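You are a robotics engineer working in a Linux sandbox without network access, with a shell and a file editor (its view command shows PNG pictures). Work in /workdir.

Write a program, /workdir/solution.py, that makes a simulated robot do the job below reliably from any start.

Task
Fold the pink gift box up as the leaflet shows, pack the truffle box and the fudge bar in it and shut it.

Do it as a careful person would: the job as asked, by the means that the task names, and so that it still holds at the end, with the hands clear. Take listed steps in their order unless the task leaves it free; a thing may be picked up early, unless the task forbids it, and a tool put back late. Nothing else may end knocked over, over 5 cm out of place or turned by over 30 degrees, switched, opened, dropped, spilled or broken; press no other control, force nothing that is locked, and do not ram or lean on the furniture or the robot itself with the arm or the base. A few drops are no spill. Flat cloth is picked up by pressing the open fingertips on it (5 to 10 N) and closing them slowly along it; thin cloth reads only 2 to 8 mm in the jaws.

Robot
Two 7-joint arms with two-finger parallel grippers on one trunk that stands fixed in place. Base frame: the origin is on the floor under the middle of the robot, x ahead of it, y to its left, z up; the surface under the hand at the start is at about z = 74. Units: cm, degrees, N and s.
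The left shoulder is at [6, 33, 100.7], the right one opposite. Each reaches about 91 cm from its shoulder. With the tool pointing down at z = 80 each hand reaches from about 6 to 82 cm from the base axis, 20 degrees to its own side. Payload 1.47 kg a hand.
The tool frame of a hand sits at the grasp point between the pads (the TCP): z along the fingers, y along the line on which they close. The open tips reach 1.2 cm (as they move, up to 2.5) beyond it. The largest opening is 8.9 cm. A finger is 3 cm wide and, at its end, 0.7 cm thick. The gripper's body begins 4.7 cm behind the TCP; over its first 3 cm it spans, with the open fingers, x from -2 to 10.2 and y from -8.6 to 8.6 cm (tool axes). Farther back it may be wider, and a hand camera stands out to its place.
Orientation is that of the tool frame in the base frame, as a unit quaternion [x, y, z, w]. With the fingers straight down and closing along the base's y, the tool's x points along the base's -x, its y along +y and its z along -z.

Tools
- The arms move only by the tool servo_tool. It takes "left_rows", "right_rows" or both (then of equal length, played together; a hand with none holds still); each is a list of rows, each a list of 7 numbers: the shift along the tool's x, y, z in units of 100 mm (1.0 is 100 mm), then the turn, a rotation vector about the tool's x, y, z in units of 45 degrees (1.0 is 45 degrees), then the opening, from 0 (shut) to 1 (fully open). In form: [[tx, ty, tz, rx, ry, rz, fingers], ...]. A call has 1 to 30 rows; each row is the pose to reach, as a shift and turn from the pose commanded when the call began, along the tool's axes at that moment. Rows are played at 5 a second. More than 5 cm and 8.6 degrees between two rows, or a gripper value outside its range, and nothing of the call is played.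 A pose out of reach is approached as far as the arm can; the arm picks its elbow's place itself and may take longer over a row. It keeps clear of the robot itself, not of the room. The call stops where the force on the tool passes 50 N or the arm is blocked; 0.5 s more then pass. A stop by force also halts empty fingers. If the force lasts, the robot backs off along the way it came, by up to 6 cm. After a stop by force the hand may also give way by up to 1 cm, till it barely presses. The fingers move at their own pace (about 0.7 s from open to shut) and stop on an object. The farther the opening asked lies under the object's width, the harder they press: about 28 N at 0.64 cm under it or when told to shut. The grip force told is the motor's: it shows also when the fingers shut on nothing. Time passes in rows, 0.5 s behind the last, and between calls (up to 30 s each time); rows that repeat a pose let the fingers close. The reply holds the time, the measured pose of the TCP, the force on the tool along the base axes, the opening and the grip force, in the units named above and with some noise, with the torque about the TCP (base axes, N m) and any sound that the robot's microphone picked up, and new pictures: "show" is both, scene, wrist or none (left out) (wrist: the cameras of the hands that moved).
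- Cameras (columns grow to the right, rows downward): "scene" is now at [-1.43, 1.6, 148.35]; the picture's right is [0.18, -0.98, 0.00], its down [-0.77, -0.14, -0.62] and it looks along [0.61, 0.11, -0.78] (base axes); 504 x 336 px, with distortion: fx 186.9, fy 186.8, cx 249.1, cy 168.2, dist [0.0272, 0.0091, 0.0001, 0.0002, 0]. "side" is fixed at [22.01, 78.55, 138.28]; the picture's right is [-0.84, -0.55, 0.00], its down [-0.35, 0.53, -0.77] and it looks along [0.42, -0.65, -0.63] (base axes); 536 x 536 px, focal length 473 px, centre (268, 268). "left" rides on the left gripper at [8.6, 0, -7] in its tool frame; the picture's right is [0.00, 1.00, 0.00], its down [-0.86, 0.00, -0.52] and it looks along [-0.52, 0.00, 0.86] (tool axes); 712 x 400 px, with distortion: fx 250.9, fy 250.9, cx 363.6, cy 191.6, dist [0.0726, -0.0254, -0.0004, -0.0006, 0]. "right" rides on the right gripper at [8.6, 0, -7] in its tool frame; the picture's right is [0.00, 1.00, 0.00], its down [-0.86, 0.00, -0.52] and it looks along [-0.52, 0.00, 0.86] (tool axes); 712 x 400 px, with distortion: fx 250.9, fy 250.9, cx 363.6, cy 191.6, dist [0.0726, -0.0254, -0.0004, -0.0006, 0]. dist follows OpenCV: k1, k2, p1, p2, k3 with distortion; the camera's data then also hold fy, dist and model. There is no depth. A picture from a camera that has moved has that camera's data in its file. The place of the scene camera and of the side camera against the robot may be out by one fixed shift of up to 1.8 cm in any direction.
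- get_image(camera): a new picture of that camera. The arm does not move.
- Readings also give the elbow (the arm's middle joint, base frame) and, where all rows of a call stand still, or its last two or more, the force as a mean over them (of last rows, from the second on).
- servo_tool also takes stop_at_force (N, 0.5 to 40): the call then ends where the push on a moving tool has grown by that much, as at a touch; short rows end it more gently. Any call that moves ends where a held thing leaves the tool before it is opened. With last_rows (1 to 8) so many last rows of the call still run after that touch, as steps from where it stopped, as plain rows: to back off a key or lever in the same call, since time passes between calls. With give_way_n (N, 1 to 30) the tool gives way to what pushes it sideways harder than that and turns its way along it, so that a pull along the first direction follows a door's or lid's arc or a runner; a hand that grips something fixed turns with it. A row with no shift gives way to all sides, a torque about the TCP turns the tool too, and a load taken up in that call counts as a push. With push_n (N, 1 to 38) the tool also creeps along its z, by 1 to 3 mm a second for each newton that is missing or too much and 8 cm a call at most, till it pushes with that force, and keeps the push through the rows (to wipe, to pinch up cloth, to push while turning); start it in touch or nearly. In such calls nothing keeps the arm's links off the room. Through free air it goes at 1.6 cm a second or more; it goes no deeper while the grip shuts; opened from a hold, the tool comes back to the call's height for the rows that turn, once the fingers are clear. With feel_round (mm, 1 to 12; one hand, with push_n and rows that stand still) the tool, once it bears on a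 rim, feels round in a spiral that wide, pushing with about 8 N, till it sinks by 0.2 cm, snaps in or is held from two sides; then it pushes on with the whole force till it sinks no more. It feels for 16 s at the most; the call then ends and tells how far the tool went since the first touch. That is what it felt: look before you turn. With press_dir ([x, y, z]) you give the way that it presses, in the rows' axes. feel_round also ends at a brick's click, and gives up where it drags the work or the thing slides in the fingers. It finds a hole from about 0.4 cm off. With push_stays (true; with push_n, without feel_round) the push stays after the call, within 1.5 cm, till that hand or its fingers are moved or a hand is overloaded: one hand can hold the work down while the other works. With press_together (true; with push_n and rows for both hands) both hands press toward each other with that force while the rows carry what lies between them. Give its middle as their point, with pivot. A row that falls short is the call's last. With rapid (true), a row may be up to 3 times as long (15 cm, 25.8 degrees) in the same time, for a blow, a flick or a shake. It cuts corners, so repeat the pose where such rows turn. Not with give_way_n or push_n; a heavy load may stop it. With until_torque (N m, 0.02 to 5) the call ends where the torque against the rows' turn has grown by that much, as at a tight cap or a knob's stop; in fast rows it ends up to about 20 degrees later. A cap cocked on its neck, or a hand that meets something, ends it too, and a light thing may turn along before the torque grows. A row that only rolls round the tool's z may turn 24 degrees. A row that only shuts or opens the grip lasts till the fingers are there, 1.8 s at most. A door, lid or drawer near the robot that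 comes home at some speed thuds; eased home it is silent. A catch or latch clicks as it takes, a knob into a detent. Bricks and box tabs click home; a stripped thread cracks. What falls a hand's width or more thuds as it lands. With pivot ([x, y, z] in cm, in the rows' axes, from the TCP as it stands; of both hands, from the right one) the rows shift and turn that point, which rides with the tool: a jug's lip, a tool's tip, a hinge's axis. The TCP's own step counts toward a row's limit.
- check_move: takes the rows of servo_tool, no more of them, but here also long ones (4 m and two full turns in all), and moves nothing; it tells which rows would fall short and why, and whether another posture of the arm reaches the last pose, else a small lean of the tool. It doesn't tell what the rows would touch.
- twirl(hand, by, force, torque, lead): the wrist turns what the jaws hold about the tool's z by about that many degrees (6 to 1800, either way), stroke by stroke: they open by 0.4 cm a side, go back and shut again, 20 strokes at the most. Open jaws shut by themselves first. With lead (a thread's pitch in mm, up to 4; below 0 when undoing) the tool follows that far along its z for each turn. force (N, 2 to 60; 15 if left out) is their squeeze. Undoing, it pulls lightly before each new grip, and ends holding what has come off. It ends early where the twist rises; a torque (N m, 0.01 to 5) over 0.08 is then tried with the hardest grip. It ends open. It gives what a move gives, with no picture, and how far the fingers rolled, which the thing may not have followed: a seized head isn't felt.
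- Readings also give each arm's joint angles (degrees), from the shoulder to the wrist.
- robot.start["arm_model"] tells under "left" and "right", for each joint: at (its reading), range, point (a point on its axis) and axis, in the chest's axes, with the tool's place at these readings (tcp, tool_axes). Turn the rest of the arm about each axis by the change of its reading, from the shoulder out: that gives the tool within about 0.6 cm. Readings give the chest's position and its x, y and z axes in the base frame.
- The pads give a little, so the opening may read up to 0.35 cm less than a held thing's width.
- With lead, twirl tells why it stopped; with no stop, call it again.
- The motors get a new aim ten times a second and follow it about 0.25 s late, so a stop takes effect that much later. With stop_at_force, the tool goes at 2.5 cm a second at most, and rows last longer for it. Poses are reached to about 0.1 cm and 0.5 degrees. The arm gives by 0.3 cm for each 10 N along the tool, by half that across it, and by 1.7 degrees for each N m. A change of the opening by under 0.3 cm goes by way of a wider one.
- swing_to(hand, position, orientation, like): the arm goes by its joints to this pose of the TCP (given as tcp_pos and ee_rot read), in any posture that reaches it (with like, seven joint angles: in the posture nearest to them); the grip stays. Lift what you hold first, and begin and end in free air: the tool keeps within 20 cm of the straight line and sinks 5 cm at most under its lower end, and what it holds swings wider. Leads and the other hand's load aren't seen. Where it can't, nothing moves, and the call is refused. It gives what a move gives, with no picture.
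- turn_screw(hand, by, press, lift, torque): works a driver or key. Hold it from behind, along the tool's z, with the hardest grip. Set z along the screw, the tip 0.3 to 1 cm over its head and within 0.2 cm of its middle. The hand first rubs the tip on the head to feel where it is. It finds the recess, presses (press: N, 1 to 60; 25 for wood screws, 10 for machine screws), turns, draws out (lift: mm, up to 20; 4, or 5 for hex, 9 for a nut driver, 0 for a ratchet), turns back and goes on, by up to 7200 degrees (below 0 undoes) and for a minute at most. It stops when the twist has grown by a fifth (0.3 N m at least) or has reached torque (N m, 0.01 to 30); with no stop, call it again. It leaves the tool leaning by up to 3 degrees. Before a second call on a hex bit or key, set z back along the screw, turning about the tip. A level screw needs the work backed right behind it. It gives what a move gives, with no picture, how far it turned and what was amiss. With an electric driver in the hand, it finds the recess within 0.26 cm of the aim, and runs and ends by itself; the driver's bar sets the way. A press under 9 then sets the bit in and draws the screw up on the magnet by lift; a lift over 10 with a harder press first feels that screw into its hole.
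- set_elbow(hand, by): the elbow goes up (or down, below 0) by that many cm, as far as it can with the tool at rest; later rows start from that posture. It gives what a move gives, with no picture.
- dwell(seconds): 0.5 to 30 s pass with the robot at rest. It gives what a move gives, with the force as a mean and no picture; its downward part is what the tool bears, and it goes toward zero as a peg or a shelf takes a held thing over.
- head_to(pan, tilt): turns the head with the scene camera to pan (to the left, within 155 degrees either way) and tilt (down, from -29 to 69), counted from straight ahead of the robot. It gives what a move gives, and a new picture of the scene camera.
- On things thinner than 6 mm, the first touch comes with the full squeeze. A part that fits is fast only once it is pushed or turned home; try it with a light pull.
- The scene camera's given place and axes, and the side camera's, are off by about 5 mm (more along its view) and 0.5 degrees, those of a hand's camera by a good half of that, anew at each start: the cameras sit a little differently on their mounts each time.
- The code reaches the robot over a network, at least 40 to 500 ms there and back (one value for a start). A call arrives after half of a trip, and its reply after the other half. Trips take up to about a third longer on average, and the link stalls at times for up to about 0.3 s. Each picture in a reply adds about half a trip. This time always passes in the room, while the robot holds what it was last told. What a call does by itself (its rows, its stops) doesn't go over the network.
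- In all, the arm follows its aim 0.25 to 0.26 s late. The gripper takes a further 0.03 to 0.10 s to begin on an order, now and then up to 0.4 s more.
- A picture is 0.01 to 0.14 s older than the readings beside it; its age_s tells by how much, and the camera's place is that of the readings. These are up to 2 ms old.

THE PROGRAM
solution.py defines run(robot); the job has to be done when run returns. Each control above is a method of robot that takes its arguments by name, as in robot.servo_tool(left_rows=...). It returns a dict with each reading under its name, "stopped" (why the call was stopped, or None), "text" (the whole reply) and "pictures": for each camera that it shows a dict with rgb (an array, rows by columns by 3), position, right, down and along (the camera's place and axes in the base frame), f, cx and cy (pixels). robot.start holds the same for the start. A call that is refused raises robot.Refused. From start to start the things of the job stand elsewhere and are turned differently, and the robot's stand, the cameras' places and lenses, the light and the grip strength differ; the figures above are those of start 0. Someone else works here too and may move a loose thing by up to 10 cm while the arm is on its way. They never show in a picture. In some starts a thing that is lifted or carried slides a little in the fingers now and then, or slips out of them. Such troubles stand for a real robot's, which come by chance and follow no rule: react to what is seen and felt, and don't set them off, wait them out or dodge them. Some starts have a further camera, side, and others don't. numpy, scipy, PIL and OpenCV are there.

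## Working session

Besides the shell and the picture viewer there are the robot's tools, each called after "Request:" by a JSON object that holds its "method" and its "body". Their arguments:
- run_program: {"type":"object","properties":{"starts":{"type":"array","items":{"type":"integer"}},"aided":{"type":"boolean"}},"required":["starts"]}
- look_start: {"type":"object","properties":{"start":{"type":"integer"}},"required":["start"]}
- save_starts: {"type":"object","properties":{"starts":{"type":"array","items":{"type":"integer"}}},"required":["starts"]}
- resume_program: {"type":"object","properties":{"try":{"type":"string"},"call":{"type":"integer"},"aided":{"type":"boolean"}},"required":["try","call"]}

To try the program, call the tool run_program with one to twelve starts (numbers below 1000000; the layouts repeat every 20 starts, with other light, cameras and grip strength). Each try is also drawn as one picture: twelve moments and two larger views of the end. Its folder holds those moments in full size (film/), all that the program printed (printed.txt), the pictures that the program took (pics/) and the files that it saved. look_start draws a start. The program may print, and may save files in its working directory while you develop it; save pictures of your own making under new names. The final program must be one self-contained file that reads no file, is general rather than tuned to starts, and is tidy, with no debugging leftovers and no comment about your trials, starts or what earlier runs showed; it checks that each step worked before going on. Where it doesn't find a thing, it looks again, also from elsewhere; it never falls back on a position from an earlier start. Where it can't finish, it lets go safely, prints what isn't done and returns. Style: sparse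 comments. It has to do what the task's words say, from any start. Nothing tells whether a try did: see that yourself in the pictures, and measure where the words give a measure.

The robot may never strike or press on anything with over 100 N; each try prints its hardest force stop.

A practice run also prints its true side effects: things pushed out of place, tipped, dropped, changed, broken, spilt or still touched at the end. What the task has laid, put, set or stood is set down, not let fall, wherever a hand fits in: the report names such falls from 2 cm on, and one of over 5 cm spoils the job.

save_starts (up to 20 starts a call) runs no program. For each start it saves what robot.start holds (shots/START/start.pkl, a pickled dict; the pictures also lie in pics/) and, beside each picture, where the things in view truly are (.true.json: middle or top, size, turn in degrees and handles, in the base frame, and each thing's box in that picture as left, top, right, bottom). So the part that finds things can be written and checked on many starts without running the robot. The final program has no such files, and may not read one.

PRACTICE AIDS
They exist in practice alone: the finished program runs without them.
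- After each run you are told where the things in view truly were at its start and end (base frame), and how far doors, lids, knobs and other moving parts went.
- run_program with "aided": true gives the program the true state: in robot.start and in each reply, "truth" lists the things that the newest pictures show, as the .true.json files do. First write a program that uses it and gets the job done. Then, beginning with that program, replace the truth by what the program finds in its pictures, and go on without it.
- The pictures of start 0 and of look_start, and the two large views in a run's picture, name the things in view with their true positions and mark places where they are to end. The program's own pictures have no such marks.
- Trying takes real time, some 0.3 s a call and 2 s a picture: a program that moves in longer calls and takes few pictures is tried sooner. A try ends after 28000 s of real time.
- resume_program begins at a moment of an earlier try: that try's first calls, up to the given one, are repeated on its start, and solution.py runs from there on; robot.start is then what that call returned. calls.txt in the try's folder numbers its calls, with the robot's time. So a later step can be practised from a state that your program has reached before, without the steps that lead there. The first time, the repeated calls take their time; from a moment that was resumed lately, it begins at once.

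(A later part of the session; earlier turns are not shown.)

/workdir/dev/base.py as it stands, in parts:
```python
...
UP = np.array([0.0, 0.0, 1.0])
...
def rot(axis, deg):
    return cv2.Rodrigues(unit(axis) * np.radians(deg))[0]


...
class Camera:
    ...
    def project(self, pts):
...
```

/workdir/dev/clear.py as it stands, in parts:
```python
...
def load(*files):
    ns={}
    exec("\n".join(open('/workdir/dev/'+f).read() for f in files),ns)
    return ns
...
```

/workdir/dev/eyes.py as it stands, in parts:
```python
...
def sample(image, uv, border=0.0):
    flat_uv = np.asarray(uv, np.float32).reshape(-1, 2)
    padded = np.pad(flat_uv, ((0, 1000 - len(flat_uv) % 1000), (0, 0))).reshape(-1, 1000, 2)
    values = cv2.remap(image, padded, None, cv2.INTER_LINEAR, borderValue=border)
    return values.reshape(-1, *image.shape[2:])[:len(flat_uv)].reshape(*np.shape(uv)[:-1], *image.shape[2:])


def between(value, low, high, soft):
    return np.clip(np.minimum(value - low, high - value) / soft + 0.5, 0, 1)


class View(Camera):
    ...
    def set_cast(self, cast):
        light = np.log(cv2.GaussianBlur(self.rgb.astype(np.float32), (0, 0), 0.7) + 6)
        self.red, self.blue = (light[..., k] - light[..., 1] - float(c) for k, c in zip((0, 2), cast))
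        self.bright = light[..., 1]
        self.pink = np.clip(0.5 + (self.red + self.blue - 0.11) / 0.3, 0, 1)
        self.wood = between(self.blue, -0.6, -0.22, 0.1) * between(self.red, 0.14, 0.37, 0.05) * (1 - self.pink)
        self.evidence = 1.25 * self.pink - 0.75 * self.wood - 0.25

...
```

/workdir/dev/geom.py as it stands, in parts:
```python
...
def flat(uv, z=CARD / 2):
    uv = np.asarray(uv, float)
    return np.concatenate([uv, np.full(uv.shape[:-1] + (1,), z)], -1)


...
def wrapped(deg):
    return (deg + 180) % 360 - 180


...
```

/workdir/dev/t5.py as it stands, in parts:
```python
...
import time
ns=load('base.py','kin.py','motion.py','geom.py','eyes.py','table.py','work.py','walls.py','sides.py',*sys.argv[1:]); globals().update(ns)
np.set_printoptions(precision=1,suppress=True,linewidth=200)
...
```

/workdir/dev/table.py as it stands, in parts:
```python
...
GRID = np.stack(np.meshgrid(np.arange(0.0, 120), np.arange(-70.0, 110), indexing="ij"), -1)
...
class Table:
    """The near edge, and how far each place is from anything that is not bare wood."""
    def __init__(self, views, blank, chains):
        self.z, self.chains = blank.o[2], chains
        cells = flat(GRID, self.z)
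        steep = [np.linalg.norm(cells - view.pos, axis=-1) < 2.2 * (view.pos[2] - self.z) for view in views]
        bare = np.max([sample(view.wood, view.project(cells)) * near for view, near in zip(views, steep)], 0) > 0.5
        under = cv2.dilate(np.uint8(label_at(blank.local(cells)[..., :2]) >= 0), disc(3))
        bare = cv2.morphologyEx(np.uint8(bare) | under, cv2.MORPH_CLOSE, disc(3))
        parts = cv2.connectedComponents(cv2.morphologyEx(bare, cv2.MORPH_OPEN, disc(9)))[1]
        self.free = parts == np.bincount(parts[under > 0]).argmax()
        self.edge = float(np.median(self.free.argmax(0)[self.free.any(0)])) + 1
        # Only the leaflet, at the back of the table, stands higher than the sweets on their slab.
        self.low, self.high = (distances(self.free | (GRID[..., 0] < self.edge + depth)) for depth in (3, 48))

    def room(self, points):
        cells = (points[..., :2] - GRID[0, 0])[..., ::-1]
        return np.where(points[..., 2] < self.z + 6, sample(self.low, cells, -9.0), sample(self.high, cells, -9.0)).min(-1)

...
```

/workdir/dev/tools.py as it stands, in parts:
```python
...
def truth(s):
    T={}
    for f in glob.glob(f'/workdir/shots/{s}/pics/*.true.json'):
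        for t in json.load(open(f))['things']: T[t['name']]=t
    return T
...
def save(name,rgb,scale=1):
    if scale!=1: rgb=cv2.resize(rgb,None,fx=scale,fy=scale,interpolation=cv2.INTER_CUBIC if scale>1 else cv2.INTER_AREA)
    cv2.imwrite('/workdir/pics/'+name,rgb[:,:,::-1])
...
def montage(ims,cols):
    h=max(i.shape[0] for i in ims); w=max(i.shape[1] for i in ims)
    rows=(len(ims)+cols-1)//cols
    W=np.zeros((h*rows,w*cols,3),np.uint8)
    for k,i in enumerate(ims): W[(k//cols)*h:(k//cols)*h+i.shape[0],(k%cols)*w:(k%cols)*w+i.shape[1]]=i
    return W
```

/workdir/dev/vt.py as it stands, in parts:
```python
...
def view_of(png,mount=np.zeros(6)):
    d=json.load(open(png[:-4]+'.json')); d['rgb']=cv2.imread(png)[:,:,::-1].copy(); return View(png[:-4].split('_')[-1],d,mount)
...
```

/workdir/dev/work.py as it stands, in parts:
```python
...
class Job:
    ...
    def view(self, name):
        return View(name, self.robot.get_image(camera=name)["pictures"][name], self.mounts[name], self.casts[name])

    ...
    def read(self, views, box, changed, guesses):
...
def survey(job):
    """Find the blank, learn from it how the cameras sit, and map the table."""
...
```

View /workdir/pics/a.png

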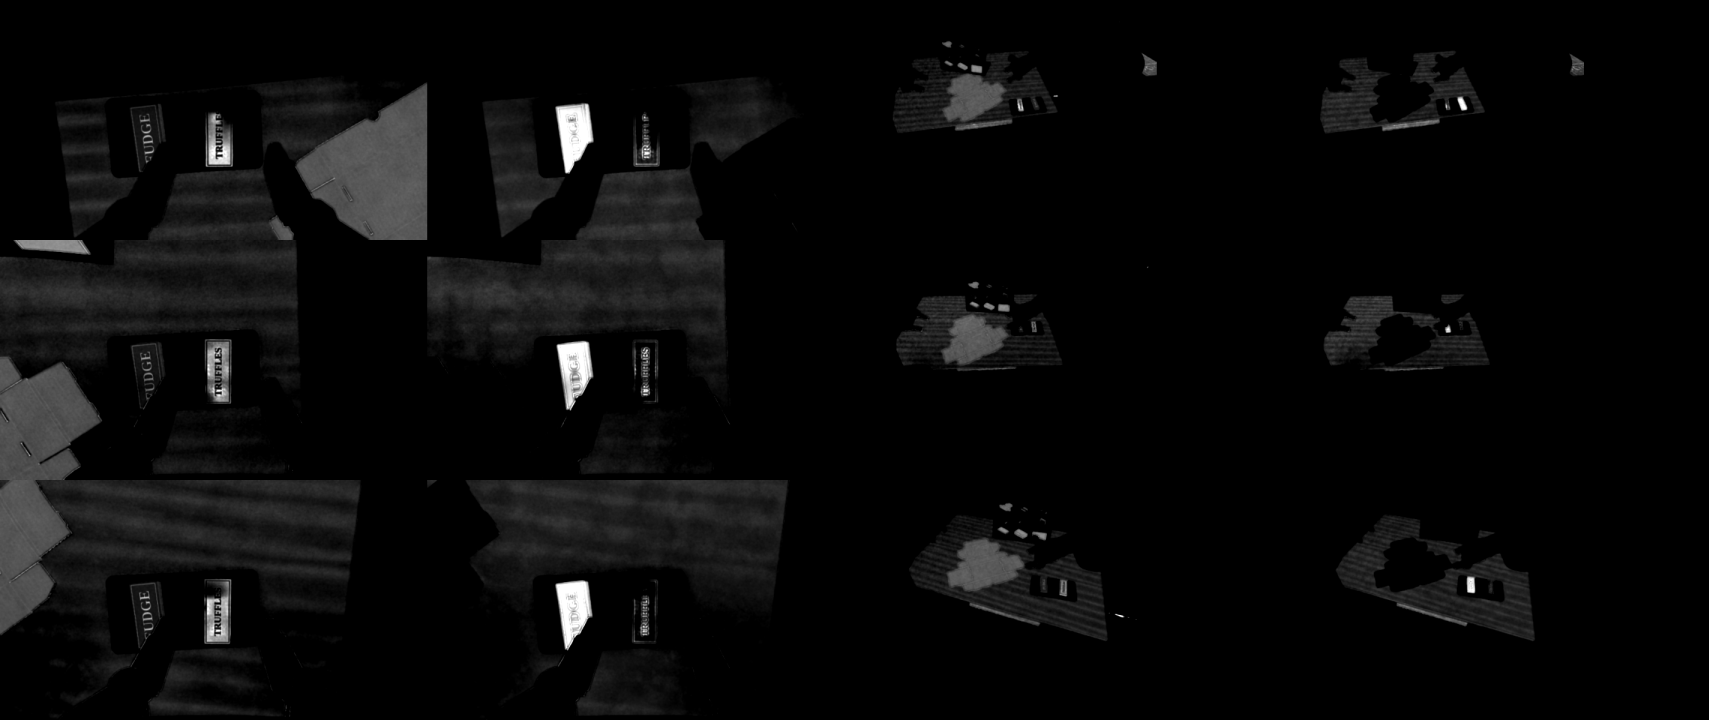

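```bash
cd /workdir/dev && cat > pack.py <<'E'


SWEETS = ("truffle box", "fudge bar")
SWEET = np.array([10.5, 4.4, 1.8])
SWEET_LEAN, SLAB = 28, 1.2


def wrapper(view, name):
    """How much each pixel looks like this sweet's wrapper."""
    yellow = between(view.blue, -9, -0.58, 0.15)
    if name == "fudge bar":
        return yellow
    dark = between(view.bright - np.percentile(view.bright[view.red > 0.15], 60), -9, -0.3, 0.3)
    brown = between(view.red, 0.16, 9, 0.12) * between(view.blue, -9, -0.12, 0.12)
    return brown * np.maximum(dark, between(view.red, 0.37, 9, 0.1)) - yellow * (1 - dark)


def square(reach_cm, step):
    line = np.arange(-round(reach_cm / step), round(reach_cm / step) + 1) * step
    return flat(np.stack(np.meshgrid(line, line, indexing="ij"), -1), 0)


def stamp(yaw, step):
    out = (np.abs(square(7.5, step) @ rot(UP, yaw))[..., :2] - SWEET[:2] / 2).max(-1)
    inside, ring = between(out, -9, 0, step), between(out, 0, 1.2, step)
    return np.float32(inside / inside.sum() - ring / ring.sum())


def find_sweet(job, view, name, near, reach_cm):
    """The middle of its top and its turn, sought at the height of near; None where it is not seen."""
    evidence, yaw = np.float32(wrapper(view, name)), 0.0
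    for reach_cm, step, turns in ((reach_cm, 0.5, np.arange(0, 180, 7.5)), (1.5, 0.1, np.arange(-9, 9.1, 1.5))):
        cells = near + square(reach_cm + 7.5, step)
        image = sample(evidence, view.project(cells)) * job.table.holds(cells)
        scores = np.array([cv2.matchTemplate(np.float32(image), stamp(yaw + turn, step), cv2.TM_CCORR) for turn in turns])
        best = np.unravel_index(scores.argmax(), scores.shape)
        if step < 0.5:
            best = [np.average(index, weights=np.exp((scores - scores.max()) / 0.01)) for index in np.indices(scores.shape)]
        near, yaw = near + flat(best[1:], 0) * step - flat([reach_cm] * 2, 0), yaw + np.interp(best[0], range(len(turns)), turns)
    return (near, yaw, scores.max())
E
python3 - <<'E'
import re
s=open('table.py').read()
s=s.replace('''    def room(self, points):''','''    def holds(self, points):
        return sample(self.top, (points[..., :2] - GRID[0, 0])[..., ::-1])

    def room(self, points):''')
s=s.replace('''        # Only the leaflet''','''        outline = cv2.convexHull(cv2.findNonZero(np.uint8(self.free)))
        self.top = cv2.fillPoly(np.zeros(self.free.shape, np.float32), [outline], 1)
        # Only the leaflet''')
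open('table.py','w').write(s)
E
cat > t6.py <<'E'
from vt import *
ns=load('base.py','kin.py','motion.py','geom.py','eyes.py','table.py','work.py','walls.py','sides.py','pack.py'); globals().update(ns)
class J: pass
for s in range(10):
    if not os.path.exists('/workdir/runs/039_start%d/survey.pkl'%s): continue
    fs=sorted(glob.glob('/workdir/runs/039_start%d/pics/*.png'%s),key=lambda f:int(os.path.basename(f).split('_')[0]))
    d=pickle.load(open('/workdir/runs/039_start%d/survey.pkl'%s,'rb')); T=truth(s)
    job=J(); job.table=Table.__new__(Table); job.table.top=cv2.fillPoly(np.zeros(d['free'].shape,np.float32),[cv2.convexHull(cv2.findNonZero(np.uint8(d['free'])))],1)
    for f in fs[-2:]+[f for f in fs if 'scene' in f][-1:]+[f for f in fs if 'right' in f][:1]:
        n=f[:-4].split('_')[-1]
        v=view_of(f,d['mounts'][n]); v.set_cast(d['casts'][n])
        out=[]; t=time.time()
        for k in SWEETS:
            c=np.array(T[k]['centre'])
            p,yaw,sc=find_sweet(job,v,k,np.array([55,-10,76.4]),45)
            out.append('%s %5.1f %.2f'%((p-c)@rot(UP,T[k]['yaw'])[:,:2],wrapped(2*(yaw-T[k]['yaw']))/2,sc))
        print(s,os.path.basename(f)[:5],' | '.join(out),'%.2f'%(time.time()-t))
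E
python3 t6.py
```

```text
0 027_r [0.06 0.06]   0.2 0.76 | [ 0.17 -0.14]   6.3 0.71 0.16
0 031_r [-0.03  0.06]  -5.9 0.62 | [0.13 0.06]  -0.5 0.96 0.14
0 008_s [ 0.51 -0.07]   2.3 0.69 | [ 0.45 -0.26]   0.1 0.78 0.15
0 000_r [0.1  0.19]   0.3 0.64 | [-0.   -0.02]  -0.1 0.85 0.15
1 031_r [-0.02  0.18]   0.1 0.73 | [0.01 0.24]   3.6 0.84 0.15
1 035_r [-0.    0.28]  -5.0 0.68 | [0.07 0.11]   0.8 0.96 0.15
1 008_s [-0.33  0.82]   7.6 0.58 | [0.73 0.25]   1.3 0.86 0.14
1 000_r [-1.54  0.8 ]  -2.9 0.61 | [-3.35  0.31]  -9.8 0.58 0.14
2 028_r [-2.24 -0.07]   0.3 0.60 | [0.08 0.11]  -5.3 0.72 0.15
2 032_r [ 0.09 -0.09]  -2.3 0.71 | [0.15 0.13]  -2.1 0.65 0.14
2 008_s [ 14.49 -38.69] -86.2 0.70 | [-0.26 -0.44]  -0.7 0.81 0.14
2 000_r [ 0.05 -0.09]  -1.2 0.63 | [-0.17  0.01]   0.4 0.94 0.15
3 030_r [-0.32 -0.  ]   0.8 0.72 | [0.05 0.2 ]  -4.5 0.74 0.20
3 034_r [-1.6  18.23] -82.4 0.33 | [-0.22  0.03]   0.4 0.96 0.18
3 008_s [-0.51 -0.06]   0.9 0.69 | [ 1.21 -0.99]   5.4 0.44 0.19
3 000_r [-0.21 -1.42]   1.1 0.69 | [-0.28  0.76]  -0.7 0.64 0.13
4 030_r [ 0.02 -0.03]   0.8 0.75 | [0.25 0.04]  -3.5 0.73 0.15
4 034_r [2.78 0.17]   4.9 0.47 | [0.03 0.  ]  -0.0 0.96 0.16
4 008_s [-0.49  0.69]   0.2 0.72 | [-2.81  0.44]  -3.9 0.46 0.16
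4 000_r [-0.6   0.01]  -0.0 0.67 | [0.21 0.03]  -0.4 0.81 0.17
5 027_r [-2.31 -0.08]   0.3 0.65 | [ 0.03 -0.1 ] -37.9 0.60 0.16
5 031_r [ 0.03 -0.01]  -2.9 0.64 | [-0.25 -0.  ]  -6.7 0.52 0.16
5 008_s [ 0.06 -0.29]   0.0 0.66 | [-1.24 -0.5 ]  -2.2 0.77 0.16
5 000_r [ 0.04 -0.05]   0.1 0.73 | [-0.4  -0.36]  -4.6 0.74 0.20
6 011_r [1.24 1.45]  -5.1 0.54 | [-0.19 -0.01]   2.6 0.66 0.17
6 031_l [-0.18  0.18]   0.7 0.71 | [-0.13  0.46]   5.3 0.76 0.18
6 008_s [48.27 18.75] -38.5 0.57 | [45.83  5.61] -49.5 0.15 0.14
6 000_r [-3.    2.38] -87.1 0.68 | [-1.98  0.94]  82.1 0.57 0.16
7 027_r [-0.16 -0.14]   0.7 0.74 | [-0.04 -0.25]   8.1 0.72 0.18
7 031_r [ 0.06 -0.23]   7.3 0.59 | [-0.63 -0.09]  -0.0 0.78 0.18
7 008_s [ 1.08 -0.54]  15.5 0.41 | [ 0.46 -0.16]   0.5 0.83 0.17
7 000_r [-0.07  0.14]   1.2 0.63 | [-0.1  -0.03]   0.8 0.88 0.17
8 030_r [-0.01  0.04]   0.1 0.75 | [0.09 0.16]   3.7 0.85 0.31
8 033_r [0.02 0.02]  -6.6 0.60 | [0.16 0.02]   0.8 0.95 0.15
8 008_s [0.47 0.91]  -8.2 0.56 | [0.37 0.1 ]   0.7 0.86 0.15
8 000_r [0.14 0.2 ]  -1.1 0.72 | [ 0.03 -0.14]   0.7 0.95 0.15
9 028_r [-0.14 -0.16]  -0.5 0.67 | [0.28 0.04]  -5.4 0.73 0.15
9 032_r [ 2.87 -0.18] -11.7 0.43 | [-0.06 -0.09]  -0.6 0.92 0.16
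9 008_s [-0.49  0.64]  -0.2 0.68 | [-0.2   0.46]  -0.8 0.86 0.15
9 000_r [-0.39  0.07]  -0.1 0.69 | [-0.13 -0.02]  -0.5 0.87 0.19
```

```bash
cd /workdir/dev && cat > /tmp/m.py <<'E'
import sys; sys.path.insert(0,'/workdir/dev')
from vt import *
ns=load('base.py','kin.py','motion.py','geom.py','eyes.py','table.py','work.py','walls.py','sides.py','pack.py'); globals().update(ns)
ims=[]
for s,f in ((2,'028_right'),(5,'027_right'),(5,'031_right'),(7,'031_right'),(2,'008_scene'),(6,'008_scene')):
    d=pickle.load(open('/workdir/runs/039_start%d/survey.pkl'%s,'rb')); n=f[4:]
    v=view_of('/workdir/runs/039_start%d/pics/%s.png'%(s,f),d['mounts'][n]); v.set_cast(d['casts'][n])
    sl=np.s_[100:330,150:560] if n!='scene' else np.s_[40:270,50:460]
    ims+=[v.rgb[sl]]+[np.uint8(np.clip(np.dstack([wrapper(v,k)[sl]]*3),0,1)*255) for k in SWEETS]
save('a.png',montage(ims,3),1)
E
python3 /tmp/m.py
```

```text
(no output)
```

View /workdir/pics/a.png

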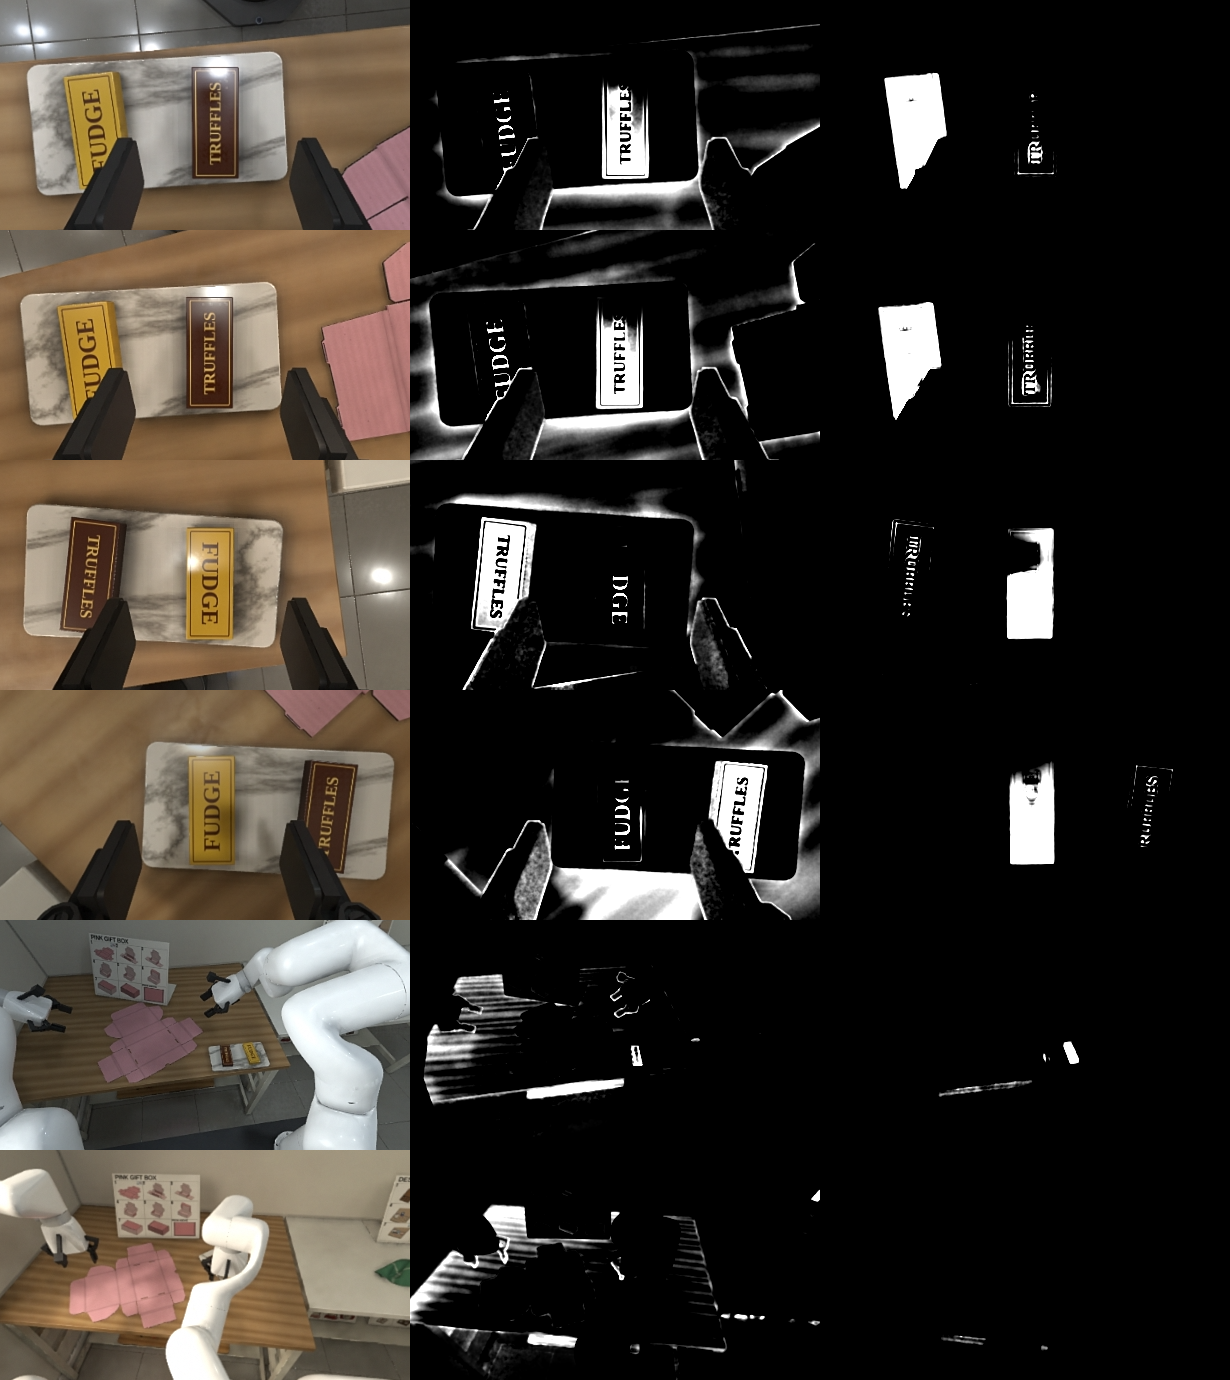

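```bash
cd /workdir/dev && python3 - <<'E'
s=open('pack.py').read()
a=s.index('def wrapper'); b=s.index('def square')
s=s[:a]+'''def wrapper(view, name):
    """How much each pixel has the hue of this sweet's wrapper, which glare and shade leave as it is."""
    low, high, least = SWEETS[name]
    return between(np.degrees(np.arctan2(-view.blue, view.red)), low, high, 6) * between(np.hypot(view.red, view.blue), least, 9, 0.1)


'''+s[b:]
s=s.replace('SWEETS = ("truffle box", "fudge bar")','SWEETS = {"truffle box": (15, 48, 0.18), "fudge bar": (66, 105, 0.27)}')
open('pack.py','w').write(s)
E
python3 /tmp/m.py; python3 t6.py
```

```text
0 027_r [-0.17  0.01]   0.2 0.52 | [0.12 0.03]   4.3 0.77 0.17
0 031_r [-0.23  0.41]  -2.2 0.53 | [0.16 0.07]  -0.4 0.89 0.17
0 008_s [1.07 0.67] -15.1 0.46 | [ 0.89 -0.32]   0.5 0.73 0.16
0 000_r [0.16 0.28]  -0.1 0.52 | [ 0.06 -0.04]  -0.2 0.79 0.17
1 031_r [-0.04 -0.01]  -2.5 0.55 | [-0.03  0.32]   3.7 0.82 0.16
1 035_r [-0.18  0.51]  -3.7 0.54 | [0.05 0.13]   0.9 0.92 0.17
1 008_s [-0.57  0.74]  13.4 0.61 | [0.66 0.15]   2.7 0.79 0.16
1 000_r [-1.75  1.25]  -0.3 0.47 | [-3.05  0.21] -11.7 0.57 0.18
2 028_r [-0.74 -0.08]   0.6 0.50 | [0.24 0.19]  -5.7 0.68 0.16
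2 032_r [-0.11  0.3 ]  -1.0 0.60 | [0.09 0.15]  -2.5 0.71 0.16
2 008_s [ 0.3  -0.33]   0.7 0.53 | [ 0.1  -0.44]  -1.2 0.56 0.13
2 000_r [0.04 0.16]  -0.2 0.61 | [-0.19 -0.02]  -0.2 0.87 0.13
3 030_r [-0.17 -0.01]   3.0 0.51 | [0.14 0.28]  -5.0 0.72 0.18
3 034_r [-10.9   -0.92]  38.2 0.45 | [-0.21  0.  ]   0.4 0.89 0.17
3 008_s [-0.65  0.04]   1.3 0.64 | [ 0.99 -1.38]  16.0 0.57 0.17
3 000_r [-0.21 -1.54]   1.0 0.76 | [-0.29  1.38]  -0.4 0.62 0.16
4 030_r [ 0.05 -0.06]   0.9 0.55 | [0.31 0.17]  -5.2 0.69 0.16
4 034_r [0.74 0.16]   3.9 0.40 | [ 0. -0.]  -0.1 0.87 0.16
4 008_s [-0.9   0.66]  -0.6 0.64 | [-1.89  0.24] -10.6 0.63 0.21
4 000_r [-0.59  0.05]  -0.6 0.56 | [-0.55  0.05]   0.2 0.76 0.16
5 027_r [-0.65  0.02]  -0.8 0.48 | [-0.02 -0.09] -38.4 0.60 0.17
5 031_r [-0.06  0.22]  -2.7 0.58 | [-0.33 -0.12]  -4.0 0.63 0.15
5 008_s [ 0.43 -0.34]  -0.3 0.61 | [-0.99 -0.72]  -7.4 0.72 0.15
5 000_r [-0.    0.01]  -0.3 0.50 | [-0.53 -0.38]  -6.0 0.71 0.15
6 011_r [1.05 1.69]  -3.9 0.65 | [1.03 0.32]   3.7 0.55 0.15
6 031_l [-0.22  0.18]   0.5 0.56 | [-0.2   0.57]   4.5 0.73 0.15
6 008_s [ 23.13 -22.15] -74.0 0.31 | [ 7.8 75.6]  46.0 0.00 0.14
6 000_r [-2.92  0.65] -87.1 0.64 | [-1.97  0.76]  81.3 0.60 0.15
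7 027_r [-0.08 -0.12]   0.9 0.59 | [-0.11 -0.06]   4.6 0.76 0.14
7 031_r [0.27 0.06]   6.5 0.47 | [-0.19 -0.07]   0.2 0.86 0.15
7 008_s [  4.6  -54.51]  50.5 0.47 | [ 0.75 -0.18]   0.6 0.76 0.15
7 000_r [0.11 0.27]   1.8 0.52 | [-0.06 -0.07]   1.0 0.81 0.15
8 030_r [-0.11  0.09]   0.8 0.52 | [0.04 0.25]   3.7 0.80 0.15
8 033_r [-0.16  0.3 ]  -2.8 0.51 | [0.14 0.04]   0.6 0.90 0.19
8 008_s [0.49 0.96]  -8.3 0.56 | [ 0.32 -0.07]  -0.8 0.67 0.16
8 000_r [0.23 0.35]  -1.8 0.52 | [ 0.04 -0.16]   0.5 0.89 0.16
9 028_r [-0.03 -0.15]  -0.3 0.66 | [0.36 0.14]  -6.8 0.68 0.19
9 032_r [ 0.36 -0.04]   4.5 0.50 | [-0.07 -0.09]  -0.5 0.85 0.22
9 008_s [-0.67  0.6 ]  -0.1 0.65 | [-0.33  0.41]  -0.9 0.72 0.16
9 000_r [-0.5   0.09]   0.3 0.64 | [-0.15 -0.02]  -0.6 0.79 0.18
```

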